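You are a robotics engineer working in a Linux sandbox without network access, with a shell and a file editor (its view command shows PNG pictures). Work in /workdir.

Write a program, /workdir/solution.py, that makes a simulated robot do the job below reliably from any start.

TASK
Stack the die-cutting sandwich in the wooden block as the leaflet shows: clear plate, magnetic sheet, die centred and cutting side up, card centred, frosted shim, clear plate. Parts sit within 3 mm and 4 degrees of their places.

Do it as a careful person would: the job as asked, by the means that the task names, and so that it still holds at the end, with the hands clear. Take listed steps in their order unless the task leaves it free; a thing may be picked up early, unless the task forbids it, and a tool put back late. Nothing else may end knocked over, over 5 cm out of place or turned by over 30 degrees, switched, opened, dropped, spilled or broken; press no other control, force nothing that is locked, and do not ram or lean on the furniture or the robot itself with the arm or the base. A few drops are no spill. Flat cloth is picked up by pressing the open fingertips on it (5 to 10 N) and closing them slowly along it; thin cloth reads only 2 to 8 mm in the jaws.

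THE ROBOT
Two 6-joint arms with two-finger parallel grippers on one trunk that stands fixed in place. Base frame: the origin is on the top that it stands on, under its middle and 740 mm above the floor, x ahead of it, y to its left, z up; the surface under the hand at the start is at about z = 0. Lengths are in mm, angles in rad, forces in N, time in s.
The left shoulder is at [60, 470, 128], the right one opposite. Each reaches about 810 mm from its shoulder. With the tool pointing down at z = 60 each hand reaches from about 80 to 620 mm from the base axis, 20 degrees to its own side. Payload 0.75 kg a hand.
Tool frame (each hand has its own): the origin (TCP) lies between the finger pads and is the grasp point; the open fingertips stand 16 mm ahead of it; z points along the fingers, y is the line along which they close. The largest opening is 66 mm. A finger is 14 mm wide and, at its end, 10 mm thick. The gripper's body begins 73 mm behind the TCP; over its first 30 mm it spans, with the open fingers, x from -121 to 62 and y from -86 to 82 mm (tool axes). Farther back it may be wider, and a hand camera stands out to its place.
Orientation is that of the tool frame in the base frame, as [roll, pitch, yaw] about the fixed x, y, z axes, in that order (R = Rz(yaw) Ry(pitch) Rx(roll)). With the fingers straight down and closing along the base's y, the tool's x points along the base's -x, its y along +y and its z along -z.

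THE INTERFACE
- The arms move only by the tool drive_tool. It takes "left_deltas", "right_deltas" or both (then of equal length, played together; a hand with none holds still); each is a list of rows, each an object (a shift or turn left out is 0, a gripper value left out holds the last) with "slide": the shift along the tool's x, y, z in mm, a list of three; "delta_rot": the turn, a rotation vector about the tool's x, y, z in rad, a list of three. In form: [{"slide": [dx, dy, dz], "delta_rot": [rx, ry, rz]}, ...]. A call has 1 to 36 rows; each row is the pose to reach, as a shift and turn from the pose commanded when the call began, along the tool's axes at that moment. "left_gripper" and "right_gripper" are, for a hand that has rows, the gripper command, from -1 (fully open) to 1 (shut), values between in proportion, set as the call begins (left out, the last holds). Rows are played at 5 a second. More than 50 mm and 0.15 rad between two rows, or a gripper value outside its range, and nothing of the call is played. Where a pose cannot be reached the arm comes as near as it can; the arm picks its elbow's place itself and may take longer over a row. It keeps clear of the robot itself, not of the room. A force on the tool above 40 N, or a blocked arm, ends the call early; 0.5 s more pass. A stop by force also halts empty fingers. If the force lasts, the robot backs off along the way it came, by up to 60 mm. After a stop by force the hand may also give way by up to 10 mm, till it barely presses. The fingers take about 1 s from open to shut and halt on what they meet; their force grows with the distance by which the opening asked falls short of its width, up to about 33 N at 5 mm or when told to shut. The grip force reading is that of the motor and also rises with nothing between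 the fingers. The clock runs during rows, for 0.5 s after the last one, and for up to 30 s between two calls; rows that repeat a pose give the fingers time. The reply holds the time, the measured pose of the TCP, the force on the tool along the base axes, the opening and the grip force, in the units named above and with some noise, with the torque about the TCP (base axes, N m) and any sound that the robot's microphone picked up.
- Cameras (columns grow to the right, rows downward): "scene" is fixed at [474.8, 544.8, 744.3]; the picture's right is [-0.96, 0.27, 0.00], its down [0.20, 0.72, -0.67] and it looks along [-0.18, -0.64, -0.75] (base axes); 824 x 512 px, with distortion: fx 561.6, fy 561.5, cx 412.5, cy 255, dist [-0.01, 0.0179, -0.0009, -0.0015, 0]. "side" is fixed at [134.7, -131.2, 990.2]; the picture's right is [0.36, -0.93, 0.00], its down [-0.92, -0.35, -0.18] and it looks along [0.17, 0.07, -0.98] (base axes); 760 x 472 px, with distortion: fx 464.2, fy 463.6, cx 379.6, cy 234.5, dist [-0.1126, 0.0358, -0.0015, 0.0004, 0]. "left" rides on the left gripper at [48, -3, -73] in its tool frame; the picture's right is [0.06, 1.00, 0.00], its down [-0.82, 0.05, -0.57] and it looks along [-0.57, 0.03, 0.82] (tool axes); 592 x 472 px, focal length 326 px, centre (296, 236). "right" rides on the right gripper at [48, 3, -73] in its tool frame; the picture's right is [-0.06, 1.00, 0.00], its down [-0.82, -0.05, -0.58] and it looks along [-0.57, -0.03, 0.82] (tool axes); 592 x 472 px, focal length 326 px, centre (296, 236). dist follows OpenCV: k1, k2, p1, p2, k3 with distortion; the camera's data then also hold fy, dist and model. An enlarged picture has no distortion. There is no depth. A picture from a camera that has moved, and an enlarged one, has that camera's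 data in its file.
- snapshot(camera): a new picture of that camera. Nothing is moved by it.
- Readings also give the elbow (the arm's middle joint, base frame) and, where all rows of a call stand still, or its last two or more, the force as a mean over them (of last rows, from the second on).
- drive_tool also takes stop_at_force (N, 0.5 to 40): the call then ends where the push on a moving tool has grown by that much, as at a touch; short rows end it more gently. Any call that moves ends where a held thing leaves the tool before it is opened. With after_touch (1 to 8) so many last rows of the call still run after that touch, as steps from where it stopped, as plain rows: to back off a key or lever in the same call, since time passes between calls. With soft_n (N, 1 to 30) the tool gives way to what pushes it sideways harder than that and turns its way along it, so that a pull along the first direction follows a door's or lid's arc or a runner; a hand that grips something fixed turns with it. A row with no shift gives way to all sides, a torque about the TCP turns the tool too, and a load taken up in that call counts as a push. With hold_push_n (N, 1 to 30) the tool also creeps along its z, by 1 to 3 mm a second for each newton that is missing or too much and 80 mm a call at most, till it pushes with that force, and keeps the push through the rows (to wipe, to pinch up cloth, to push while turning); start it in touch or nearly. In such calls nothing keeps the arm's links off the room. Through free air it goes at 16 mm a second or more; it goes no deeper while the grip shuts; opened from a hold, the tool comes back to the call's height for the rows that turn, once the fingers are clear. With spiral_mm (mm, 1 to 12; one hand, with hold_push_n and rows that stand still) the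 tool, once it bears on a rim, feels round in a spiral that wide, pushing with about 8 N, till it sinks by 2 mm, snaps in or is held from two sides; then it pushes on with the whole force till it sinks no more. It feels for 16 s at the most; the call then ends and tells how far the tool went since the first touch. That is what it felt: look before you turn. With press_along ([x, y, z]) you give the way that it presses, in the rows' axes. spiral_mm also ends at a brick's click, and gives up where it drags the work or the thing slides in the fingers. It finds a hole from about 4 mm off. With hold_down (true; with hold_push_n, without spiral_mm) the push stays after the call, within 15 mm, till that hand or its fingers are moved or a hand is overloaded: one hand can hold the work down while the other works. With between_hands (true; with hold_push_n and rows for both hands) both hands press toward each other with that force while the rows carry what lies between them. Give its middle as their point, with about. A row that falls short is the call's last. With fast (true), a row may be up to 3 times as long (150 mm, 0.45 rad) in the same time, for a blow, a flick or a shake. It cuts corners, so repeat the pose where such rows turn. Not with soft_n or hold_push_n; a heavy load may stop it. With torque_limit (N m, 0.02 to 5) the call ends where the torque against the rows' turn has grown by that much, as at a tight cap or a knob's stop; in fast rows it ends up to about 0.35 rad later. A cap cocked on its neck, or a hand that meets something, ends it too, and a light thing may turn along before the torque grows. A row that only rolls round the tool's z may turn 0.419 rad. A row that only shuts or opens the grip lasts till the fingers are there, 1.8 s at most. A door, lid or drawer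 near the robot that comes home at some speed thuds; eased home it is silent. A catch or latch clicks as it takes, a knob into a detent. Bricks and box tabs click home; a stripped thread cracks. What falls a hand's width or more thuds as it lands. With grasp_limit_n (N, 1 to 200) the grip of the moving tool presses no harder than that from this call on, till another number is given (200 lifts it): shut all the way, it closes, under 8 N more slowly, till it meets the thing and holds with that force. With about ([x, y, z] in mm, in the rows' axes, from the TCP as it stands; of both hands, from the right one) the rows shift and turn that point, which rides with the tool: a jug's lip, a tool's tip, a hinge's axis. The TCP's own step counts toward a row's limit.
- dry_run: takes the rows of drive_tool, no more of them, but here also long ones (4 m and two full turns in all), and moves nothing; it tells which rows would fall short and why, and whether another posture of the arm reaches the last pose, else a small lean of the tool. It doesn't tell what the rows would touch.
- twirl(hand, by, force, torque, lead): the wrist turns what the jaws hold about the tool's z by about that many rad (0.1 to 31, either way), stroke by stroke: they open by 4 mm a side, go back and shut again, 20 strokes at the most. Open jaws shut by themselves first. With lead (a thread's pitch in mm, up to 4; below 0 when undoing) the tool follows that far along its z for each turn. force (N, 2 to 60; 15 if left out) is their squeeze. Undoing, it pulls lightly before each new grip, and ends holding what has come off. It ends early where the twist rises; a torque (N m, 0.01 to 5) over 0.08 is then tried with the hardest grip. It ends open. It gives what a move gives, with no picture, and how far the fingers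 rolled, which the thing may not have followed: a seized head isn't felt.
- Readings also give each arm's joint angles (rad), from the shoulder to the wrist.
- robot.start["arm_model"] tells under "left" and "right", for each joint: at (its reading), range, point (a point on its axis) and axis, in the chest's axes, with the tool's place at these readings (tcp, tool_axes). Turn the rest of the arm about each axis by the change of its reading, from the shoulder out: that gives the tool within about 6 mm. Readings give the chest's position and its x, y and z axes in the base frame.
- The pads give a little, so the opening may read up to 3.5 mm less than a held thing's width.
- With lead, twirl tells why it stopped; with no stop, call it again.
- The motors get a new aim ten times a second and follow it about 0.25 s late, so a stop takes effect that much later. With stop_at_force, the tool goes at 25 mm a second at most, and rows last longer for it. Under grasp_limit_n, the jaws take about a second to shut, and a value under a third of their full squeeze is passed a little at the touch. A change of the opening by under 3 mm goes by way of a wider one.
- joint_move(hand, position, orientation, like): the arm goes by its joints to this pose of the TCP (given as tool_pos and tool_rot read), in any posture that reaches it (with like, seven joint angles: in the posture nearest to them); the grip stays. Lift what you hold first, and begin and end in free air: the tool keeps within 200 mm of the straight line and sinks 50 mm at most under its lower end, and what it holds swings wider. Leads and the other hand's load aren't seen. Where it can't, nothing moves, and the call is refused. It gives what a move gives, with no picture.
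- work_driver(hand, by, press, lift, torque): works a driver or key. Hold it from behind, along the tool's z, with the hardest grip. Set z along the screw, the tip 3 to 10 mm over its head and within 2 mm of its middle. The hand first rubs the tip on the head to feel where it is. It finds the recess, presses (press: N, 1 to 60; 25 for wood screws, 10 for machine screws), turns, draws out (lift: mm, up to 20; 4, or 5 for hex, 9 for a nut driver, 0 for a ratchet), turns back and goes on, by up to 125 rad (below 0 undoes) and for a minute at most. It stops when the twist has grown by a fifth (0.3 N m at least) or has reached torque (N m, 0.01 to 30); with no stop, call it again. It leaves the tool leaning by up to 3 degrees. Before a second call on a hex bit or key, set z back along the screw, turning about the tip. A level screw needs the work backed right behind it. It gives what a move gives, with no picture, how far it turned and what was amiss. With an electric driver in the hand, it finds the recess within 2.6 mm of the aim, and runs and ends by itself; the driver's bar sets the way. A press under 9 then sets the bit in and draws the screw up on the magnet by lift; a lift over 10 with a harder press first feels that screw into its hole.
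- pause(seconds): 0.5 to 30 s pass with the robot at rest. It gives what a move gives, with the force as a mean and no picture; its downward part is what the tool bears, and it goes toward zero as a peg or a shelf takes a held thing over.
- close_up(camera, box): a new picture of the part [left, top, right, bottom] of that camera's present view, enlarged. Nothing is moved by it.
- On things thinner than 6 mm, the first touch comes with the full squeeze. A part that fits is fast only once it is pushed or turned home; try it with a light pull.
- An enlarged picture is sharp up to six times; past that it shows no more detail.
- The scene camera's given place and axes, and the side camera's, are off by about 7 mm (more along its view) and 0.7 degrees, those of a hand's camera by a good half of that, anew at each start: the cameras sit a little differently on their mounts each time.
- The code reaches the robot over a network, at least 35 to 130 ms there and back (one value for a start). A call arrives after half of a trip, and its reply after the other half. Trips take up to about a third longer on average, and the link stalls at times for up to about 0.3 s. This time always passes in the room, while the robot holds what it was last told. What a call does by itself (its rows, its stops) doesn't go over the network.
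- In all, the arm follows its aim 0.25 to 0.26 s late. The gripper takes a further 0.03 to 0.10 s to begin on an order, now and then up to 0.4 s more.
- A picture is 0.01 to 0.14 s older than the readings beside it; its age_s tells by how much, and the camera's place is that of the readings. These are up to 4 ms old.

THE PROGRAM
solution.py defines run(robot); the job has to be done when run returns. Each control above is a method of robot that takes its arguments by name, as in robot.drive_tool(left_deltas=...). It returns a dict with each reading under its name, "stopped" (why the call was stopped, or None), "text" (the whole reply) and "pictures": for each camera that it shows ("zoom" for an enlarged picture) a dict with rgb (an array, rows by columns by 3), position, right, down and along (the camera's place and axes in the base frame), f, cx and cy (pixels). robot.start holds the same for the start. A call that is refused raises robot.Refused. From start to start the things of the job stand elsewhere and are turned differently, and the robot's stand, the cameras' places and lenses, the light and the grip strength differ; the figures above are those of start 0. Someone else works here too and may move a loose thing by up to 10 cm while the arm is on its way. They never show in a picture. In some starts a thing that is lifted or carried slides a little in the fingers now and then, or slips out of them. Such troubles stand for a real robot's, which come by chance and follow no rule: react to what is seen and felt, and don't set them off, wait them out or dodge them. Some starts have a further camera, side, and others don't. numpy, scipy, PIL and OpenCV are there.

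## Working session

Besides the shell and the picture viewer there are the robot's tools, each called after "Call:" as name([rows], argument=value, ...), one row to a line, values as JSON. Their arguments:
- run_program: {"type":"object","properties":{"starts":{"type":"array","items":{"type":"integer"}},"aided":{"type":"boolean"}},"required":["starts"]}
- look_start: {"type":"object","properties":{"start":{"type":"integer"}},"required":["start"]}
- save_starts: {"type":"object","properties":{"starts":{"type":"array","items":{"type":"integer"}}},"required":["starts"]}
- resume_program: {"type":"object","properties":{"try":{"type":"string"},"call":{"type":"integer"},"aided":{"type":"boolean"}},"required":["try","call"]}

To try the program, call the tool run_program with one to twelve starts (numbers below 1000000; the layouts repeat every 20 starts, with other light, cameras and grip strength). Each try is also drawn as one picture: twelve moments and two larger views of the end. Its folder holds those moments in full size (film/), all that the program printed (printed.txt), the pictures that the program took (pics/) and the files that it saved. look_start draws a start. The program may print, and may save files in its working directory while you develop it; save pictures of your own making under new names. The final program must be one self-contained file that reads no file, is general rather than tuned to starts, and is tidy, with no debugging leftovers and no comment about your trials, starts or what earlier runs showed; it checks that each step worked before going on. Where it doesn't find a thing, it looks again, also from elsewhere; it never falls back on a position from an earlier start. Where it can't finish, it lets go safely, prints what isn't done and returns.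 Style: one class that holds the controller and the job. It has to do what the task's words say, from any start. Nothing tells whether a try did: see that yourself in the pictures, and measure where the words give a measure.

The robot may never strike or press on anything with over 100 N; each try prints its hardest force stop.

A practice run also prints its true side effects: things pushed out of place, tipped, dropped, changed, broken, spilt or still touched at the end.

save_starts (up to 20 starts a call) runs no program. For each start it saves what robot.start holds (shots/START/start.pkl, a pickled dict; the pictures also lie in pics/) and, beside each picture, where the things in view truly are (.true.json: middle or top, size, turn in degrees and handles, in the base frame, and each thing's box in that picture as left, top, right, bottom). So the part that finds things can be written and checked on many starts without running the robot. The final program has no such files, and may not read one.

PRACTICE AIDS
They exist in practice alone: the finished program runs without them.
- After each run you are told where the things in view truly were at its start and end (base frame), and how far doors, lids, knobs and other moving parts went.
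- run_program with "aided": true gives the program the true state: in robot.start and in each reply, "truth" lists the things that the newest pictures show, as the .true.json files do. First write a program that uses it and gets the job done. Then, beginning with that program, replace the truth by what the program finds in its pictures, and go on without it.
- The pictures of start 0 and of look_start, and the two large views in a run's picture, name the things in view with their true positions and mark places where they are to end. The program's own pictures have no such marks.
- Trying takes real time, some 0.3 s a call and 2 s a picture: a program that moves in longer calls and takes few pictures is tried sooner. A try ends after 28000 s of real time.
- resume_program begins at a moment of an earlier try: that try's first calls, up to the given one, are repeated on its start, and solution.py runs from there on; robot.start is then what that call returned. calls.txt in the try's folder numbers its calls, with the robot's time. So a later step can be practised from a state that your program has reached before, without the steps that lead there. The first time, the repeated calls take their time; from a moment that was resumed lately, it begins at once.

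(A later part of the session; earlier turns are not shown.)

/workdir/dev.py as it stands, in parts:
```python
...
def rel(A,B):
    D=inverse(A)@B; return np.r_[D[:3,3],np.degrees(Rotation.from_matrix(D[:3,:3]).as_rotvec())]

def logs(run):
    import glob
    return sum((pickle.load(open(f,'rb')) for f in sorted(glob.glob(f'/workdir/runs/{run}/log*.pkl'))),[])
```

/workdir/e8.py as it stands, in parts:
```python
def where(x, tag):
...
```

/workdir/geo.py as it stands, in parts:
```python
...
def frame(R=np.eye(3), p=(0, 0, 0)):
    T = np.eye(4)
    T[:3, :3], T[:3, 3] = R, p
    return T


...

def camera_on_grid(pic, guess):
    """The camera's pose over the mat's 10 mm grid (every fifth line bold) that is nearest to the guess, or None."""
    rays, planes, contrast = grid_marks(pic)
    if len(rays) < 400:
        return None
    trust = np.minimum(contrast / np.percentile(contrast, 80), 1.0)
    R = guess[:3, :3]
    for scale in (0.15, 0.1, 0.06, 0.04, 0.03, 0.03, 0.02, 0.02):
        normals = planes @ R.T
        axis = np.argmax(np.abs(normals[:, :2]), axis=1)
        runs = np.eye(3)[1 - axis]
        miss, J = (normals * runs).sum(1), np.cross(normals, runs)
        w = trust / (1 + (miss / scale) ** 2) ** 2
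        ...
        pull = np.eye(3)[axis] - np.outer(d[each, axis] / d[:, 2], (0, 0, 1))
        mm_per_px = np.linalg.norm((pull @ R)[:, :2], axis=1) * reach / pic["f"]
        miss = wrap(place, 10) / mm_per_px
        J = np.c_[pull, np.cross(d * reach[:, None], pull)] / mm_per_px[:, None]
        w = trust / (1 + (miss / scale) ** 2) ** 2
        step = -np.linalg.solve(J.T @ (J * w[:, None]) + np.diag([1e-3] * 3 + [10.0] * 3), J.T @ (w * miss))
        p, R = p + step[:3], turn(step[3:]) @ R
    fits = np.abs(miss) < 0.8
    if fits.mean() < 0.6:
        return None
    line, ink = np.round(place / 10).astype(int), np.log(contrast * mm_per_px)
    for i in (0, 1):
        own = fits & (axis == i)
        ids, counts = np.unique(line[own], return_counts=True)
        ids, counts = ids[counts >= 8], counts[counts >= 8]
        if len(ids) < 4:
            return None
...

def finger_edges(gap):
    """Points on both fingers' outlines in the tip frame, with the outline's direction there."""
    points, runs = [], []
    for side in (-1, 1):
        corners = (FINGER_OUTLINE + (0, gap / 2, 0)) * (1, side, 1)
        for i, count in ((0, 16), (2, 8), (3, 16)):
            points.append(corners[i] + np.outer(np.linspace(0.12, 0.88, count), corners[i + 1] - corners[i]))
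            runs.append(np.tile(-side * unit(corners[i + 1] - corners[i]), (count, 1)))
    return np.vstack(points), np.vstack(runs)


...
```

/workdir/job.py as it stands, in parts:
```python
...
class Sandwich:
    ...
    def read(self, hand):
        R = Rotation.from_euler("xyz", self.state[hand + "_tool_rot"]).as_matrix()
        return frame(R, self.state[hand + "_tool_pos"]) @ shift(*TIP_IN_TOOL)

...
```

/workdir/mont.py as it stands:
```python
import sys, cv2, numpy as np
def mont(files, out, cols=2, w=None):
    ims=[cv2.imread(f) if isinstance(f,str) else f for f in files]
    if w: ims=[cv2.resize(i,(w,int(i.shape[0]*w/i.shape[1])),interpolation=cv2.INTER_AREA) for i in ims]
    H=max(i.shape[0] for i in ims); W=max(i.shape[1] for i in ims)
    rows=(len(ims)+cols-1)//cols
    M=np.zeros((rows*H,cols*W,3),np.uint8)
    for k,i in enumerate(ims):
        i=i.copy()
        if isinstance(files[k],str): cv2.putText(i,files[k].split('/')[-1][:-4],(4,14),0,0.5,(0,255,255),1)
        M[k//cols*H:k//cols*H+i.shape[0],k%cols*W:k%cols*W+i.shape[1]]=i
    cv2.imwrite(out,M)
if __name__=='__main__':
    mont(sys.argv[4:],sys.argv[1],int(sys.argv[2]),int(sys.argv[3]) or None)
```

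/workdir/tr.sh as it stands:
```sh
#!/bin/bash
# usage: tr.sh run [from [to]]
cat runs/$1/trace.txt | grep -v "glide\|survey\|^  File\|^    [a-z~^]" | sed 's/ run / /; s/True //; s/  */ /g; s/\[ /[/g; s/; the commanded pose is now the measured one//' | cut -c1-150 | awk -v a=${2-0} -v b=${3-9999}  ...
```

```bash
cd /workdir; grep -h "WHERE\|>>" $(ls -d runs/* | tail -1)/trace.txt | sed 's/  */ /g'; ./tr.sh 036_start212 150 440 | grep -v "align\|jaws\|rise" | cut -c1-135 | head -120
```

```text
 >> 1 snapshot block (224.0, 62.0, 31.0, -90.0, 0)
 >> 1 snapshot sheet (-1.0 1.0) z [38.0, 39.0] yaw 0 tilt 0
 >> 1 snapshot die (-1.0 0.0) z [41.0, 44.0] yaw 0 tilt 1
 >> 1 snapshot plate (-1.0 0.0) z [35.0, 38.0] yaw 0 tilt 0
WHERE start in hand [1.49 0.03 0.35] in block [-1.83 -0.75 1.83] 0.98 tip [-43.89 -1.38 32.19] gap 39.5 20.1 [([224.0, 63.0, 43.0], [41.0, 44.0], 1)]
 >> 4 drive_tool die (0.0 0.0) z [40.0, 43.0] yaw 0 tilt 1
 >> 5 drive_tool die (0.0 1.0) z [40.0, 43.0] yaw 0 tilt 1
 >> 6 drive_tool die (1.0 1.0) z [40.0, 42.0] yaw 0 tilt 1
 >> 7 drive_tool sheet (-1.0 1.0) z [38.0, 39.0] yaw 0 tilt 0
 >> 7 drive_tool die (1.0 1.0) z [39.0, 42.0] yaw 0 tilt 0
 >> 7 drive_tool plate (-1.0 0.0) z [35.0, 38.0] yaw 0 tilt 0
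WHERE down in hand [ 1.63 0.02 -0.38] in block [-0.34 -0.46 0.15] 1.08 tip [-43.48 -2.9 29.78] gap 39.5 19.6 [([225.0, 61.0, 40.0], [39.0, 41.0], 0)]
WHERE soft in hand [ 1.52 0.02 -0.13] in block [-0.41 -0.25 -0.1 ] 1.07 tip [-43.38 -2.8 29.78] gap 40.3 2.3 [([225.0, 61.0, 40.0], [39.0, 41.0], 0)]
 >> 12 drive_tool sheet (1.0 -0.0) z [38.0, 39.0] yaw 0 tilt 0
 >> 12 drive_tool die (2.0 1.0) z [39.0, 41.0] yaw 0 tilt 0
 >> 12 drive_tool plate (1.0 -1.0) z [35.0, 38.0] yaw 0 tilt 0
WHERE open in hand [ 1.95 -2.59 0.15] in block [ 1.09 -0.18 -0.19] 1.07 tip [-42.26 -1.88 29.98] gap 49.2 0.0 [([225.0, 60.0, 40.0], [39.0, 41.0], 0)]
 >> 14 drive_tool sheet (1.0 -0.0) z [38.0, 39.0] yaw 0 tilt 0
 >> 14 drive_tool plate (1.0 -1.0) z [35.0, 38.0] yaw 0 tilt 0
WHERE up in hand [ 3.28 -2.28 16.94] in block [ 0.87 -0.83 2.31] 1.06 tip [-41.82 -2.22 49.27] gap 49.5 0.0 [([225.0, 60.0, 40.0], [39.0, 41.0], 0)]
150 look #19 c88 step pick [0.06 -12.91 0.67] [-3.49 1.18 1.97] tip [75.75 60.8 18.8 ] gap 53.9
150 hover die [75.2 60.12 8. ] 1.18
157 settle [74.53 60.49 1.3 ]
160 shut die 39.6 [-0.23 -0.83 -7.2 ] 8.0
164 look #20 c99 place carry_over [-2.7 -13.61 0.81] [-3.18 1.77 1.78] tip [-46.94 4.84 54.64] gap 39.6
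164 held [-0.15 -0.55 0.5 -0. -0. -0.01] 1.13 39.6
167 look #21 c101 place sight_in False [-2.7 -13.61 0.81] [-3.18 1.77 1.78] tip [-45.88 0.74 43.5 ] gap 39.6
167 held [0.03 0.06 -0. 0. -0. -0.04] 1.12 39.6
167 block [-4.39 -0.76 0. 0. 0. -0. ] 0.08
173 look #22 c104 locate view [-2.85 -13.26 0.71] [-2.92 1.74 1.68] tip [-46.54 61.31 96.22] gap 39.6
173 recognise block [-44.88 0.16 0. ] [0. 0. 89.93] 0.85
177 look #23 c106 place carry_over [-2.62 -13.57 1.01] [-3.17 1.76 1.79] tip [-45.18 7.17 57.38] gap 39.6
177 held [-0.06 -0.19 -4.37 0. 0. -0.01] 1.13 39.6
182 look #24 c109 place sight_in [-3.11 -12.68 0.12] [-4.24 1.32 1.83] tip [-45.14 0.66 50.81] gap 39.6
182 held [0.04 0.1 -0.1 -0. -0. 0.15] 1.11 39.6
182 block [-3.5 -0.78 0. 0. 0. -0.01] 0.63
186 look #25 c114 place sight_in [-2.55 -13.46 1.11] [-3.2 1.78 1.85] tip [-47.98 -0.76 38.9 ] gap 39.6
186 held [0.01 0.08 0.06 0. -0. -0.17] 1.08 39.6
186 block [-0.33 0.91 0. 0. 0. 0. ] 0.1
 >> 116 drive_tool die (0.1 -3.0) z [44.0, 48.0] yaw 0 tilt 1
 >> 117 drive_tool die (1.1 -4.0) z [44.0, 47.0] yaw 0 tilt 1
190 settle [-49.96 -0.48 32.9 ]
190 gate die [1.25 -0.04 0.12] [0.09 0.06 -0.06]
 >> 119 drive_tool die (1.2 -5.0) z [39.0, 41.0] yaw -1 tilt 0
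198 look #26 c122 locate view [-2.81 -13.18 0.97] [-2.95 1.83 1.64] tip [-50.19 59.79 96.78] gap 65.5
198 recognise die [-50.3 -1.49 30. ] [0. 0. 88.75] 1.04
198 OFFSET die [1.68 -5.41 -0. 0. 0. -1.18] False
198 plan die 7.57 left [0. 0. 0.] [0. 0.] -105.0 12 0.0
202 look #27 c124 pick hover [-2.99 -13.4 0.93] [-3.13 1.85 1.73] tip [-50.51 5.27 59.6 ] gap 53.7
205 look #28 c126 step pick [-2.68 -13.59 1.24] [-3.12 1.84 1.85] tip [-50.15 -1.61 41.34] gap 53.7
205 hover die [-50.13 -1.1 30. ] 1.14
 >> 130 drive_tool plate (-0.0 1.0) z [35.0, 38.0] yaw 0 tilt 0
 >> 131 drive_tool sheet (-0.0 1.0) z [38.0, 39.0] yaw 0 tilt 0
 >> 132 drive_tool block (221.0, 66.0, 31.0, -92.0, 0)
213 settle [-50.18 -1.71 29.82]
 !! 136 drive_tool stopped in row 1 (left hand): the force on the tool passed its limit at 40 N (the readings are from after the stop) 
 >> 136 drive_tool sheet (0.0 -1.0) z [38.0, 39.0] yaw 0 tilt 0
 >> 136 drive_tool die (0.2 -6.0) z [39.0, 42.0] yaw -1 tilt 2
 >> 136 drive_tool plate (0.0 -1.0) z [35.0, 38.0] yaw 0 tilt 0
TROUBLE the left arm was stopped: stopped in row 1 (left hand): the force on the tool passed its limit at 40 N (the readings are from a
 >> 137 drive_tool sheet (0.0 -1.0) z [38.0, 39.0] yaw 0 tilt 0
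 >> 137 drive_tool plate (-1.0 -1.0) z [35.0, 38.0] yaw 0 tilt 0
 >> 138 drive_tool block (220.0, 66.0, 31.0, -92.0, 0)
 >> 138 drive_tool sheet (1.8 5.1) z [38.0, 55.0] yaw 4 tilt 6
 >> 138 drive_tool die (4.8 6.2) z [45.0, 52.0] yaw 3 tilt 6
220 look #29 c139 locate view [-2.94 -13.22 0.96] [-2.99 1.76 1.67] tip [-45.63 58.62 96.56] gap 65.3
220 recognise die [-39.19 -11.8 30. ] [0. 0. -88.2] 0.68
220 OFFSET die [11.89 5.72 -0. 0. 0. 1.9 ] False
220 plan die 7.58 left [0. 0. 0.] [0. 0.] -105.0 12 0.0
225 look #30 c141 pick hover [-2.59 -13.19 1.34] [-3.2 1.85 1.74] tip [-36.28 -8.5 61.2 ] gap 53.9
 >> 142 drive_tool die (4.8 5.2) z [44.0, 52.0] yaw 3 tilt 6
 >> 142 drive_tool plate (-1.0 -0.0) z [35.0, 38.0] yaw 0 tilt 0
 >> 143 drive_tool sheet (0.8 5.0) z [38.0, 55.0] yaw 4 tilt 6
230 look #31 c144 step pick [-2.43 -13.28 1.37] [-3.17 1.87 1.8 ] tip [-39.99 -11. 41.25] gap 53.9
230 hover die [-41.08 -16.53 30. ] -0.18
TROUBLE the die is no longer where it was
 >> 145 drive_tool plate (-1.0 -0.0) z [35.0, 38.0] yaw 0 tilt 0
231 plan die 7.58 left [0. 0. 0.] [0. 0.] -105.0 12 0.0
236 look #32 c147 locate view [-2.64 -13.02 1. ] [-2.95 1.78 1.7 ] tip [-46.19 57.27 97.3 ] gap 66.1
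236 recognise die [-39.83 -10.63 30. ] [0. 0. -88.75] 0.71
236 OFFSET die [10.7 5.09 -0. 0. 0. 1.36] False
236 plan die 7.58 left [0. 0. 0.] [0. 0.] -105.0 12 0.0
241 look #33 c149 pick hover [-2.47 -13.38 1.2 ] [-3.18 1.82 1.72] tip [-37.44 -7.44 61.38] gap 54.0
 >> 150 drive_tool sheet (0.9 4.0) z [38.0, 55.0] yaw 4 tilt 6
 >> 150 drive_tool plate (-1.0 -0.0) z [35.0, 38.0] yaw 0 tilt 0
243 look #34 c151 step pick [-2.36 -13.33 0.87] [-3.14 1.84 1.84] tip [-39.21 -9.63 40.96] gap 54.1
243 hover die [-36.43 -4.66 30. ] 0.49
 >> 152 drive_tool sheet (0.8 5.0) z [37.0, 55.0] yaw 4 tilt 6
 >> 152 drive_tool plate (-1.0 -0.0) z [34.0, 41.0] yaw 0 tilt 4
 >> 154 drive_tool block (221.0, 66.0, 31.0, -92.0, 0)
247 settle [-39.38 -10.09 39.1 ]
 >> 156 drive_tool block (222.0, 67.0, 31.0, -93.0, 0)
 >> 156 drive_tool sheet (0.8 4.0) z [37.0, 54.0] yaw 3 tilt 7
 >> 156 drive_tool die (15.0 0.8) z [44.0, 53.0] yaw 3 tilt 6
 >> 156 drive_tool plate (-0.0 0.0) z [34.0, 42.0] yaw 1 tilt 5
250 shut die 40.0 [-0.9 -1.91 7.94] 0.0
 >> 157 drive_tool sheet (0.8 4.0) z [38.0, 54.0] yaw 3 tilt 6
 >> 157 drive_tool plate (-1.0 -0.1) z [35.0, 38.0] yaw 1 tilt 0
253 look #35 c159 place carry_over [-2.67 -13.38 1.68] [-3.15 1.85 1.64] tip [-43.42 1.3 69.9 ] gap 40.0
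253 held [-1.74 -4.58 10. 0. 0. -1.23] 1.08 40.0
258 look #36 c162 place sight_in [-2.33 -13.2 1.66] [-3.15 1.86 1.81] tip [-42.07 -0.97 51.65] gap 40.0
258 held [0.06 0.28 -0.57 0. -0. -0.12] 1.07 40.0
258 block [1.78 0.88 0. 0. 0. -0.01] 0.69
 >> 165 drive_tool die (0.9 1.1) z [46.0, 55.0] yaw 1 tilt 6
 >> 166 drive_tool sheet (1.8 3.1) z [38.0, 55.0] yaw 3 tilt 6
 >> 166 drive_tool die (0.9 1.1) z [44.0, 52.0] yaw 1 tilt 5
 >> 166 drive_tool plate (-0.0 0.0) z [35.0, 38.0] yaw 1 tilt 0
262 look #37 c167 place sight_in False [-2.33 -13.2 1.66] [-3.15 1.86 1.81] tip [-40.71 0.37 38.66] gap 40.0
262 held [0.04 -0.05 -0.71 -0. 0. 0.12] 1.01 40.0
262 block [-0.26 0.08 0. 0. 0. -0. ] 0.4
 >> 168 drive_tool plate (-0.0 0.0) z [35.0, 39.0] yaw 1 tilt 1
 >> 169 drive_tool die (0.9 1.1) z [44.0, 52.0] yaw 1 tilt 6
 >> 169 drive_tool plate (-0.0 0.0) z [34.0, 41.0] yaw 1 tilt 4
 >> 170 drive_tool sheet (1.8 4.1) z [37.0, 55.0] yaw 3 tilt 6
 >> 170 drive_tool die (0.9 1.1) z [43.0, 51.0] yaw 1 tilt 6
 >> 170 drive_tool plate (-0.0 0.0) z [34.0, 41.0] yaw 1 tilt 3
268 settle [-40.41 -0.16 38.04]
268 gate die [-0.27 0.4 -3.93] [0.67 0.33 -1.13]
 >> 174 drive_tool plate (-0.1 1.0) z [35.0, 38.0] yaw 1 tilt 0
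271 look #38 c176 place carry_over [-2.49 -13.12 1.62] [-3.19 1.8 1.75] tip [-41.85 2.71 57.77] gap 39.9
271 held [-0.07 0.03 0.75 0. 0. 0.15] 1.09 39.9
273 look #39 c178 place sight_in [-2.25 -13.19 1.41] [-3.21 1.76 1.83] tip [-40.4 0.63 50.33] gap 39.9
273 held [0.03 0.09 -0.25 -0. 0. -0.07] 1.08 39.9
273 block [0.05 -0.11 0. 0. 0. 0. ] 0.7
 >> 181 drive_tool die (-0.1 1.0) z [46.0, 53.0] yaw 0 tilt 5
 >> 182 drive_tool die (-0.1 1.0) z [46.0, 51.0] yaw 0 tilt 3
 >> 182 drive_tool plate (-0.1 1.0) z [35.0, 38.0] yaw 1 tilt 0
277 look #40 c183 place sight_in [-2.43 -13.33 1.65] [-3.12 1.69 1.97] tip [-40.78 0.88 38.88] gap 39.9
277 held [-0.03 -0.17 -0.23 0. 0. 0. ] 1.07 39.9
277 block [0.01 -0.13 0. 0. 0. 0. ] 0.6
 >> 184 drive_tool die (-0.1 1.0) z [45.0, 51.0] yaw 0 tilt 4
 >> 184 drive_tool plate (-0.1 1.0) z [35.0, 41.0] yaw 1 tilt 3
 >> 185 drive_tool die (0.9 1.1) z [45.0, 51.0] yaw 0 tilt 4
 >> 187 drive_tool die (0.9 1.1) z [44.0, 51.0] yaw 0 tilt 5
 >> 189 drive_tool block (222.0, 66.0, 31.0, -93.0, 0)
 >> 189 drive_tool sheet (1.8 4.1) z [37.0, 55.0] yaw 3 tilt 6
 >> 189 drive_tool die (0.9 1.1) z [44.0, 51.0] yaw 0 tilt 5
 >> 189 drive_tool plate (-1.1 0.9) z [35.0, 40.0] yaw 1 tilt 3
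283 settle [-40.5 -1.19 38.36]
283 gate die [-0.06 1.12 -4.25] [0.17 0.05 -0.01]
```

```bash
cd /workdir; ./tr.sh 036_start200 345 700 | grep -v "align\|jaws\|rise\|plan\|options" | cut -c1-135 | head -150
```

```text
352 look #42 c221 locate view [-0.92 -0.01 -1.48] [-2.74 -0. 1.12] tip [70.75 -48.03 79.89] gap 65.7
352 recognise card [74.99 -44.83 8. ] [0. 0. 89.93] 1.0
354 look #43 c223 pick hover [-0.72 -0.32 -1.33] [-2.74 -0.04 1.37] tip [72.81 -69.37 50.43] gap 65.7
356 look #44 c225 step pick [-0.79 -0.39 -1.75] [-2.7 -0.02 1.48] tip [74.76 -67.13 37.63] gap 65.7
356 hover card [75.03 -44.91 8. ] 1.0
 >> 232 drive_tool block (303.0, -51.0, 30.0, -13.0, 0)
 >> 232 drive_tool sheet (1.2 -0.7) z [38.0, 39.0] yaw 0 tilt 0
 >> 232 drive_tool plate (0.2 -1.0) z [35.0, 38.0] yaw 0 tilt 0
369 settle [76.25 -68.01 6.01]
372 shut card 51.1 [1.71 -0.23 -2.2 ] 7.48
 >> 239 drive_tool block (303.0, -51.0, 31.0, -13.0, 0)
 >> 239 drive_tool sheet (1.2 -0.7) z [38.0, 39.0] yaw 0 tilt 0
 >> 239 drive_tool plate (0.2 -1.0) z [35.0, 38.0] yaw 0 tilt 0
379 look #45 c241 place carry_over [0.6 -1.39 -2.27] [-2.47 -0.81 1.62] tip [-79.3 -20.06 56.38] gap 51.1
379 held [1.08 -0.52 -0.59 -0. -0.29 -0.7 ] 1.0 51.1
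381 look #46 c243 place sight_in [0.1 -1.44 -2.46] [-2.48 -0.71 1.68] tip [-82.9 -14.28 50.73] gap 51.1
381 held [0.03 -0.02 -0.03 -0. -0.14 -0.06] 1.0 51.1
381 block [1.03 -1.34 -0. 0. 0. 0.02] 0.53
387 look #47 c249 place sight_in [0.41 -1.54 -2.39] [-2.42 -0.77 1.74] tip [-80.06 -14.09 36.71] gap 51.1
387 held [-0.09 -0.04 0.16 -0. 0.16 -0. ] 1.0 51.1
387 block [1.04 -1.49 0. -0. -0. -0.01] 0.46
 >> 250 drive_tool panel (3.9 0.9) z [44.0, 46.0] yaw 0 tilt 1
 >> 252 drive_tool panel (3.9 0.9) z [42.0, 45.0] yaw 0 tilt 1
 >> 253 drive_tool sheet (1.2 -0.7) z [38.0, 39.0] yaw 0 tilt 0
 >> 253 drive_tool panel (3.9 0.9) z [41.0, 43.0] yaw 0 tilt 1
 >> 253 drive_tool plate (0.2 -1.0) z [35.0, 38.0] yaw 0 tilt 0
 >> 254 drive_tool block (304.0, -51.0, 31.0, -13.0, 0)
 >> 254 drive_tool sheet (-0.7 -1.2) z [35.0, 42.0] yaw 0 tilt 3
 >> 254 drive_tool die (1.0 0.2) z [38.0, 43.0] yaw 0 tilt 3
 >> 254 drive_tool panel (2.7 1.6) z [42.0, 45.0] yaw 0 tilt 1
 >> 254 drive_tool plate (-1.0 -0.2) z [35.0, 38.0] yaw 0 tilt 0
392 settle [-80.84 -13.81 30.61]
392 gate card [-0.53 -0.23 0.5 ] [-0.16 -0.37 -0.18]
 >> 255 drive_tool block (300.0, -57.0, 31.0, -11.0, 0)
 >> 255 drive_tool sheet (-0.2 1.0) z [38.0, 39.0] yaw 0 tilt 0
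 >> 255 drive_tool die (3.4 3.7) z [40.0, 42.0] yaw 0 tilt 0
 >> 255 drive_tool panel (8.7 12.9) z [42.0, 43.0] yaw 9 tilt 0
 >> 255 drive_tool plate (0.0 0.0) z [35.0, 38.0] yaw 0 tilt 0
397 look #48 c258 locate view [0.84 -1.46 -2.35] [-2.36 -0.98 1.46] tip [-117.8 -10.68 89.56] gap 65.6
397 recognise card [-51.22 -14.51 29.64] [-0.13 0.17 -2.86] 0.0
397 seek card 1 [-55.29 -14.69 33.45] [0.03 -0.17 -2.93] 0.85
415 look #49 c260 seek view [1.22 -1.84 -1.6 ] [-2.57 -0.61 1.59] tip [-92.94 -72.4 96.55] gap 65.6
415 seek card 2 [-55.22 -14.65 33.38] [-0.31 -0.19 -3.01] 0.88
415 OFFSET card [8.16 12.3 1.38 -0.29 -0.22 8.97] False
415 FOUND card #48-49 [-55, -15, 34] -3 0 TRUE ([-55, -15, 34], -3, 0)
430 look #50 c262 pick hover [-0.02 -1.04 -2.05] [-2.51 -0.44 1.38] tip [-41.9 -18.8 61.83] gap 65.6
432 look #51 c264 step pick False [-0.02 -1.04 -2.05] [-2.51 -0.44 1.38] tip [-36.29 -16.22 45.59] gap 65.6
432 hover card [-54.68 -14.65 33.38] 0.95
437 settle [-36.94 -16.19 30.2 ]
 >> 270 drive_tool block (300.0, -56.0, 31.0, -11.0, 0)
 >> 270 drive_tool sheet (0.0 0.0) z [38.0, 39.0] yaw -1 tilt 0
 >> 270 drive_tool die (2.4 3.5) z [39.0, 41.0] yaw -1 tilt 0
 >> 270 drive_tool panel (8.7 12.9) z [41.0, 50.0] yaw 8 tilt 5
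 >> 270 drive_tool plate (0.0 0.0) z [35.0, 38.0] yaw 0 tilt 0
440 shut card 51.1 [-0.85 0.05 -2. ] 3.29
443 look #52 c273 place carry_over [-0.11 -1.14 -2.11] [-2.5 -0.56 1.56] tip [-49.16 -31.24 56.02] gap 51.1
443 slid? [0.09 0.4 2.81 -0.25 5.4 -1.1 ] 1.0 0.14
443 held [0.09 0.4 2.81 -0.25 5.4 -1.1 ] 1.0 51.1
446 look #53 c275 place sight_in [0.41 -0.88 -2.14] [-2.48 -0.76 1.6 ] tip [-47.47 -29.52 48.12] gap 51.1
446 held [0.12 0. -0.02 0. 0.11 0.03] 1.0 51.1
446 block [-0.08 -0.01 0. 0. 0. 0. ] 0.8
450 look #54 c280 place sight_in [0.14 -1.09 -2.36] [-2.45 -0.68 1.62] tip [-47.98 -28.8 38.79] gap 51.1
450 held [-0.04 -0. -0.02 -0. -0.08 -0.03] 1.0 51.1
450 block [0.05 0.03 0. 0. 0. -0. ] 0.82
 >> 283 drive_tool panel (0.2 -1.0) z [46.0, 48.0] yaw 0 tilt 0
 >> 284 drive_tool panel (-0.8 -1.2) z [46.0, 48.0] yaw 0 tilt 0
455 settle [-48.94 -29.07 33.49]
455 gate card [1.15 0.35 0.24] [0.08 -0.23 -0.03]
 >> 285 drive_tool panel (0.0 0.0) z [41.0, 42.0] yaw 0 tilt 0
460 look #55 c288 locate view [0.84 -1.57 -2.27] [-2.44 -0.96 1.4 ] tip [-123.74 -18.4 92.01] gap 66.1
460 recognise card [-66.5 -24.96 32. ] [-0. 0. -11.79] 1.0
460 OFFSET card [-0.65 -0.34 -0. -0. 0. 0.18] True
470 look #56 c292 locate view [-4.32 11.67 -0.03] [0.14 3.78 1.25] tip [43.57 253.04 77.75] gap 66.0
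470 recognise shim [55.09 210.1 8. ] [0. 0. -90.] 1.0
473 look #57 c294 pick hover [-3.16 10.88 -0.43] [-0.21 3.72 0.8 ] tip [52.82 217. 63.35] gap 66.0
475 look #58 c296 step pick [-3.04 11.29 -0.46] [-0.07 3.66 1.11] tip [55.32 219.6 21.74] gap 66.0
475 hover shim [55.05 210.06 8. ] 1.0
482 settle [53.77 218.22 2.03]
485 shut shim 55.1 [-0.56 -0.03 -7.24] 8.0
492 look #59 c307 place carry_over [2.55 16.74 -3.63] [1.99 2.96 1.47] tip [-67.89 -11.13 56.81] gap 55.1
492 held [-0.3 0.05 -0.45 -0. -0.1 0.55] 1.0 55.1
497 look #60 c311 place sight_in [3.58 16.97 -4.33] [2.03 2.88 1.36] tip [-71.96 -23.55 45.12] gap 55.1
497 held [0.66 0.03 -0.15 -0. 0.2 0.02] 0.98 55.1
497 block [-0.18 0.07 0. 0. 0. -0. ] 0.87
499 look #61 c315 place sight_in [3.21 17.09 -4.28] [2.05 2.89 1.46] tip [-72.64 -22.78 42.56] gap 55.1
499 held [-0.16 -0. -0. -0. -0.02 0. ] 0.87 55.1
499 block [-0.06 -0.03 0. 0. 0. 0. ] 0.9
504 settle [-73.25 -22.89 36.97]
504 gate shim [-0.97 -0.13 0.32] [-0.33 -0.21 0.27]
 >> 321 drive_tool shim (1.0 0.2) z [42.0, 43.0] yaw 0 tilt 0
510 look #62 c324 locate view False [3.21 17.09 -4.28] [2.05 2.89 1.46] tip [-125.94 -9.43 101.9 ] gap 65.9
510 recognise shim [-64.03 -21.44 29.52] [0.14 -0.19 -10.8 ] 1.0
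510 veiled card [-0.61 0.04 0.66] 0.09
510 OFFSET shim [0.39 0.04 -0. 0. -0. 0.13] True
518 look #63 c326 locate view [-3.58 13.19 -0.14] [1.14 3.42 1.55] tip [-83.43 247.1 75.46] gap 65.9
518 recognise upper plate [-74.77 210.09 8. ] [0. 0. 89.99] 1.0
520 look #64 c328 pick hover [-2.45 11.94 -1.17] [0.81 3.53 1.17] tip [-77.1 218.49 55.51] gap 65.9
524 look #65 c331 step pick [-2.34 12.53 -1.08] [0.82 3.38 1.38] tip [-74.88 219. 21.33] gap 65.9
524 hover upper plate [-74.84 210.26 8. ] 1.0
531 settle [-74.72 218.44 2.33]
534 shut upper plate 55.2 [-0.45 0. -7.04] 8.0
541 look #66 c342 place carry_over [2.53 16.64 -3.65] [1.9 2.97 1.37] tip [-67.26 -9.76 56.78] gap 55.2
541 held [0.19 0.09 -0.29 -0. -0.12 -0.12] 0.9 55.2
551 look #67 c348 place sight_in False [2.53 16.64 -3.65] [1.9 2.97 1.37] tip [-73.48 -20.67 46.9 ] gap 55.2
551 held [0.27 -0.11 0.38 0. 0.27 0.16] 0.91 55.2
551 block [4.9 -3.79 0.01 0. 0. -0.01] 0.08
555 look #68 c351 locate view False [2.53 16.64 -3.65] [1.9 2.97 1.37] tip [-126.36 -8.24 103.73] gap 55.2
555 recognise block [-64.53 -21.91 -2.72] [-0.17 -0.15 -10.94] 0.66
558 look #69 c353 place carry_over False [2.53 16.64 -3.65] [1.9 2.97 1.37] tip [-75.29 -17.79 51.36] gap 55.2
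558 held [0.01 -0.03 -0.04 0. 0.02 0.05] 0.99 55.2
565 look #70 c358 place sight_in [3.25 17.08 -4.32] [1.98 2.84 1.44] tip [-72.72 -20.67 47.16] gap 55.2
565 held [-0.01 0.03 -0.01 -0. -0.03 -0.01] 0.92 55.2
565 block [4.18 -2.14 0.02 0. -0. -0.02] 0.18
569 look #71 c363 place sight_in False [3.25 17.08 -4.32] [1.98 2.84 1.44] tip [-72.84 -20.07 40.65] gap 55.2
569 held [0.01 -0.03 0.04 0. 0.05 -0. ] 0.91 55.2
569 block [0.01 0.78 -0. -0. 0. 0. ] 0.35
 >> 366 drive_tool sheet (0.0 0.0) z [38.0, 39.0] yaw -1 tilt 0
 >> 366 drive_tool panel (0.0 0.0) z [41.0, 43.0] yaw 0 tilt 1
 >> 366 drive_tool shim (1.0 0.2) z [41.0, 44.0] yaw 0 tilt 1
 >> 366 drive_tool plate (0.0 0.0) z [35.0, 38.0] yaw 0 tilt 0
 >> 367 drive_tool panel (0.0 0.0) z [41.0, 44.0] yaw 0 tilt 2
 >> 367 drive_tool shim (0.0 0.0) z [42.0, 45.0] yaw 0 tilt 2
 >> 367 drive_tool plate (0.0 0.0) z [35.0, 38.0] yaw -1 tilt 0
574 settle [-72.86 -20.31 35.65]
574 gate upper plate [-0.07 0.17 0.01] [0.03 0.2 0.09]
 >> 368 drive_tool plate2 (0.4 3.1) z [40.0, 56.0] yaw 1 tilt 7
 >> 368 drive_tool panel (0.0 0.0) z [40.0, 45.0] yaw 0 tilt 3
 >> 368 drive_tool shim (0.2 -1.0) z [39.0, 47.0] yaw 0 tilt 3
 >> 369 drive_tool sheet (0.0 0.0) z [38.0, 39.0] yaw -1 tilt 0
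 >> 369 drive_tool panel (0.0 0.0) z [40.0, 45.0] yaw 0 tilt 3
 >> 369 drive_tool shim (0.2 -1.0) z [39.0, 48.0] yaw 0 tilt 3
 >> 369 drive_tool plate (0.0 0.0) z [35.0, 38.0] yaw -1 tilt 0
579 look #72 c372 locate view False [3.25 17.08 -4.32] [1.98 2.84 1.44] tip [-126.9 -7.72 104.37] gap 66.3
579 recognise upper plate [-64. -20.76 31.28] [-0.17 -0.15 -10.96] 0.0
579 seek upper plate 1 [-77.73 -17.29 41.19] [6.41 -6.7 -10. ] 0.82
597 look #73 c375 seek view [1.12 15.21 -0.46] [1.91 3.28 0.68] tip [-94.5 32.8 99.04] gap 66.3
597 seek upper plate 2 [-75.43 -17.46 40.51] [2.12 -5.06 -10.55] 0.67
614 look #74 c378 seek view [1.14 14.88 -0.56] [1.61 3.45 0.35] tip [-16.58 37.19 105.4 ] gap 66.3
614 OFFSET upper plate [-0.95 8.08 11.1 4.11 1.87 -1.91] False
614 FOUND upper plate #72-74 [-65, -19, 44] -14 4 TRUE ([-65, -22, 39], -11, 7)
628 look #75 c380 pick hover [1.66 15.51 -2.43] [1.88 3.14 0.94] tip [-71.12 -10.71 70.79] gap 66.3
631 look #76 c382 step pick [2.23 16.2 -3.08] [1.86 3.04 1.04] tip [-71.38 -15.47 51.05] gap 66.3
631 hover upper plate [-65.66 -22.3 42.12] 0.59
 >> 388 drive_tool plate2 (0.6 2.2) z [40.0, 56.0] yaw 1 tilt 7
 >> 388 drive_tool sheet (0.0 0.0) z [38.0, 39.0] yaw -1 tilt 0
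 >> 388 drive_tool panel (0.0 0.0) z [40.0, 45.0] yaw 0 tilt 3
 >> 388 drive_tool shim (0.0 0.0) z [39.0, 48.0] yaw 0 tilt 3
 >> 388 drive_tool plate (0.0 0.0) z [35.0, 38.0] yaw -1 tilt 0
637 settle [-72.13 -18.93 33.25]
 >> 389 drive_tool block (301.0, -54.0, 31.0, -12.0, 0)
```

```bash
cd /workdir; cat dev.py off.py t8.py; python t8.py 036_start212 21 24 25 22; cp tmp/j1.png tmp/a.png; python t8.py 036_start204 4 9 12 13
```

```text
import pickle,sys,time
exec(open('/workdir/geo.py').read()+open('/workdir/vis.py').read())
np.set_printoptions(precision=2,suppress=True,linewidth=220)
from mont import mont
def draw(pic,kind,T,solids=(),scale=2,img=None,col=(0,0,255)):
    if img is None: img=cv2.resize(pic['rgb'][:,:,::-1],None,fx=scale,fy=scale,interpolation=cv2.INTER_CUBIC)
    view=inverse(pic['pose'])@T; P,_=outline(kind,inverse(view)[:3,3])
    k=in_sight(pic,carry(T,P),list(solids)+(boxes(kind,T,-0.3) if kind=='block' else []))
    for u,v in pixels(pic,carry(view,P[k])): cv2.circle(img,(int(u*scale*16-8),int(v*scale*16-8)),18,col,-1,cv2.LINE_AA,4)
    return img
def rel(A,B):
    D=inverse(A)@B; return np.r_[D[:3,3],np.degrees(Rotation.from_matrix(D[:3,:3]).as_rotvec())]

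def logs(run):
    import glob
    return sum((pickle.load(open(f,'rb')) for f in sorted(glob.glob(f'/workdir/runs/{run}/log*.pkl'))),[])
from dev import *
exec(open('head.py').read()+open('arms.py').read()+open('tail.py').read())
def state(run,j=None,call=None):
    L=logs(run); S=pickle.load(open(f'runs/{run}/states.pkl','rb'))
    x=Sandwich.__new__(Sandwich); x.__dict__.update(S[call or min(S,key=lambda n:abs(S[n]['state']['time_s']-L[j]['t']))]); x.note=print
    if j is not None: x.poses=dict(L[j]['poses']); x.homes=dict(L[j]['homes']); x.held=L[j]['held']; x.hold=L[j]['hold']
    x.first={h:L[0]['pics'][0] for h in HANDS}
    return x,L
from dev import *
L=logs(sys.argv[1]); ims=[]
for j in sys.argv[2:]:
    z=j.endswith('z'); j=int(j.rstrip('z')); im=L[j]['pics'][-1 if z else 0]['rgb'][:,:,::-1].copy(); cv2.putText(im,'#%d'%j,(5,20),0,.7,(0,0,255),2); ims.append(im)
mont(ims,'tmp/j1.png',min(len(ims),3 if len(ims)!=4 else 2),None)
```

View /workdir/tmp/a.png

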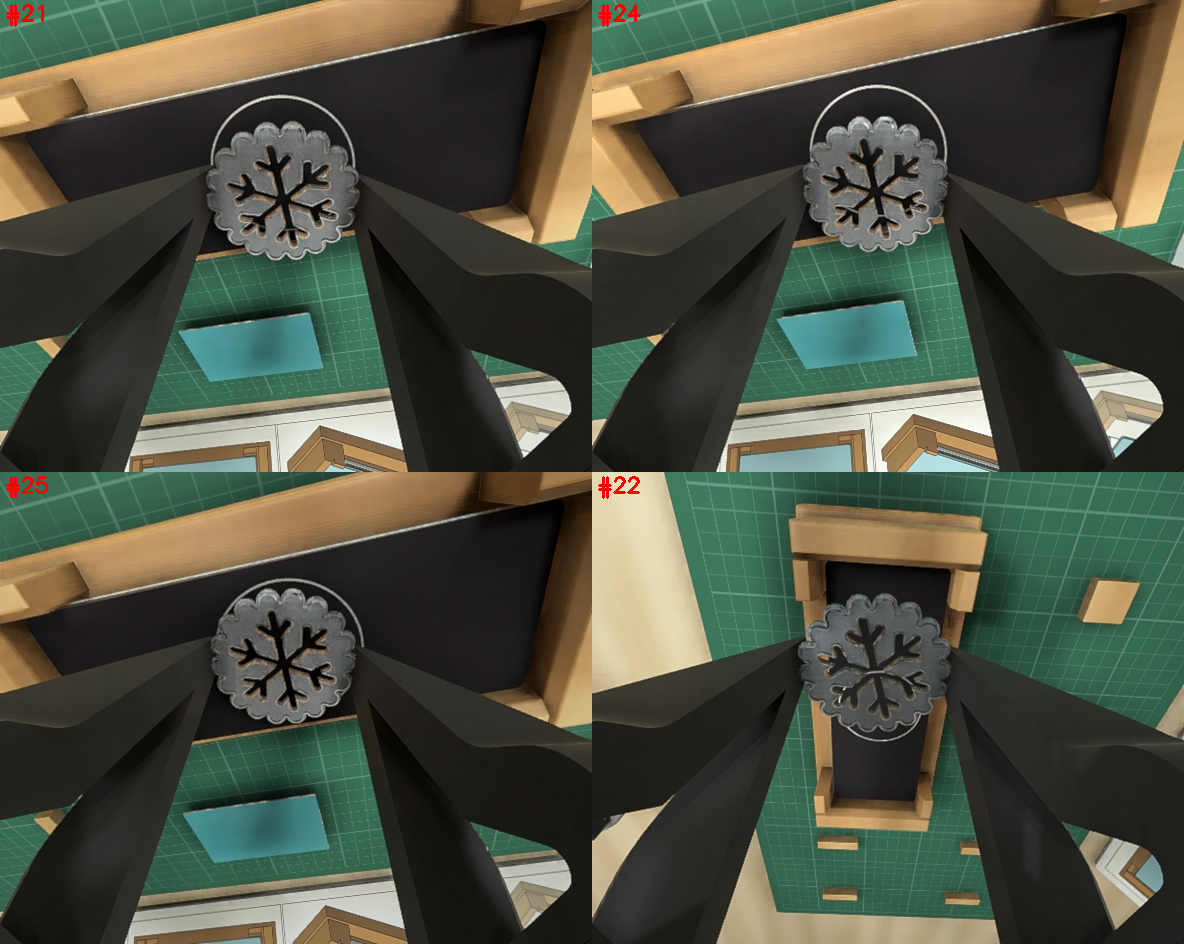

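View /workdir/tmp/j1.png

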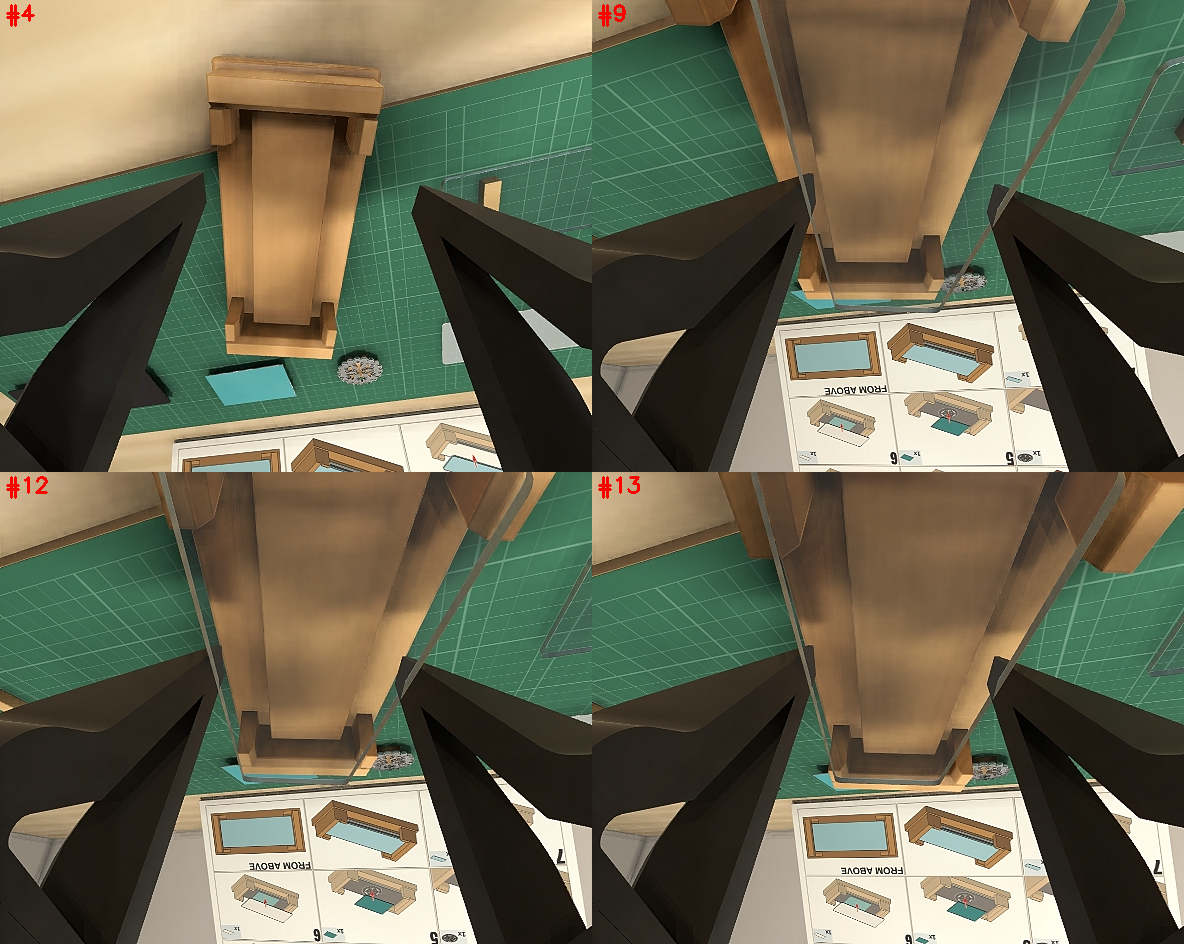

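```bash
cd /workdir; cat > t33.py <<'E'
from dev import *
import glob,re
src=open('geo.py').read()
i=src.index('def camera_on_grid'); j=src.index('def finger_edges')
f=src[i:j]
n=[0]
def sub(m):
    n[0]+=1; return "return ('fail%d', len(rays), locals().get('fits',np.zeros(1)).mean().round(2))"%n[0]
exec(re.sub('return None',sub,f))
for run in sorted(glob.glob('runs/036_*')):
    L=logs(run[5:]); out=[]
    for k,l in enumerate(L[:70]):
        p=l['pics'][0]
        if not p['sure']: out.append((k,l['who'].split()[-1][:5],)+tuple(r if isinstance(r:=camera_on_grid(p,p['pose']),tuple) else ['ok']))
    print(run[5:],min(70,len(L)),' '.join('%d:%s:%s/%s/%s'%(o+('',''))[:5] for o in out).replace('fail','f'))
E
python t33.py
```

```text
036_start200 70 20:carry:f3/3473/0.42 23:view:f3/6467/0.51 51:pick:f3/6859/0.27 62:view:f3/6717/0.38 67:sight:f3/5118/0.34 68:view:f3/5950/0.38 69:carry:f3/5416/0.38
036_start204 70 4:view:f3/5164/0.45 10:view:f3/5182/0.46 20:view:f3/5122/0.44 22:view:f3/4040/0.44 23:hover:f3/4602/0.32 24:pick:f3/3620/0.25 25:view:f3/5012/0.47 29:view:f3/4822/0.43 30:view:f3/4143/0.44 32:view:f3/4385/0.41 43:view:f3/4706/0.42 45:view:f3/4436/0.38 56:view:f3/5103/0.35 59:view:f3/4688/0.43 60:view:f3/4798/0.4 62:view:f3/4941/0.36
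036_start209 62 19:view:f3/6346/0.35 29:view:f3/6750/0.33 36:view:f3/6705/0.33 40:carry:f3/5867/0.39 43:carry:f3/6108/0.4 46:view:f3/7219/0.35 48:view:f3/6641/0.38 52:carry:f3/6513/0.38 55:carry:f3/6595/0.39 57:view:f3/5909/0.39 58:carry:f3/6638/0.39 60:sight:f3/6258/0.34 61:view:f3/6949/0.36
036_start212 70 21:sight:f3/2599/0.6 37:sight:f3/2064/0.55
036_start214 63 25:sight:f3/2057/0.55
036_start215 61 1:overv:f3/6732/0.53 25:sight:f3/2402/0.55 26:sight:f3/2485/0.55 28:hover:f3/3491/0.54 29:pick:f3/3266/0.47 31:sight:f3/2417/0.52 32:sight:f3/2389/0.52 34:hover:f3/3548/0.54 35:pick:f3/3222/0.46
036_start216 64 23:carry:f3/1002/0.38 24:sight:f3/832/0.3 25:sight:f3/646/0.57 27:hover:f3/1696/0.35 28:pick:f3/1020/0.4 29:carry:f3/1290/0.32 30:sight:f3/1033/0.35 31:sight:f3/698/0.42 33:hover:f3/1916/0.32 34:pick:f3/1616/0.34 35:carry:f3/1242/0.31 36:sight:f3/1061/0.29 37:sight:f3/751/0.43 39:view:f3/5225/0.58
036_start217 63 
```

```bash
cd /workdir; cat > t34.py <<'E'
from dev import *
import re
src=open('geo.py').read()
f=src[src.index('def camera_on_grid'):src.index('def finger_edges')]
f=f.replace("    if fits.mean() < 0.6:","    return rays,fits,axis,frame(R,p),miss\n    if fits.mean() < 0.6:")
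exec(f)
ims=[]
for a in sys.argv[1:]:
    run,k=a.split(':'); L=logs(run); p=L[int(k)]['pics'][0]
    rays,fits,axis,T,miss=camera_on_grid(p,p['pose']); print(a,rel(p['pose'],T),fits.mean())
    im=p['rgb'][:,:,::-1].copy(); uv=(rays[:,:2]*p['f']+(p['cx'],p['cy'])).astype(int).clip(0,(591,471))
    im[uv[:,1],uv[:,0]]=np.where(fits[:,None],(255,255,255),(0,0,255)); ims.append(im)
mont(ims,'tmp/j1.png',2,None)
E
python t34.py 036_start209:19 036_start200:23 036_start204:4 036_start216:27
```

```text
036_start209:19 [ 45.08 138.91  85.38  -0.45  -2.32  -1.01] 0.3528206744405925
036_start200:23 [ 24.58 139.52  86.55  -0.97  -1.47  -0.52] 0.5056440389670636
036_start204:4 [-23.26 174.93 108.19  -1.18  -3.84  -2.36] 0.4465530596436871
036_start216:27 [ 6.1  73.32 56.94 -1.23 -2.54 -2.12] 0.3543632075471698
```

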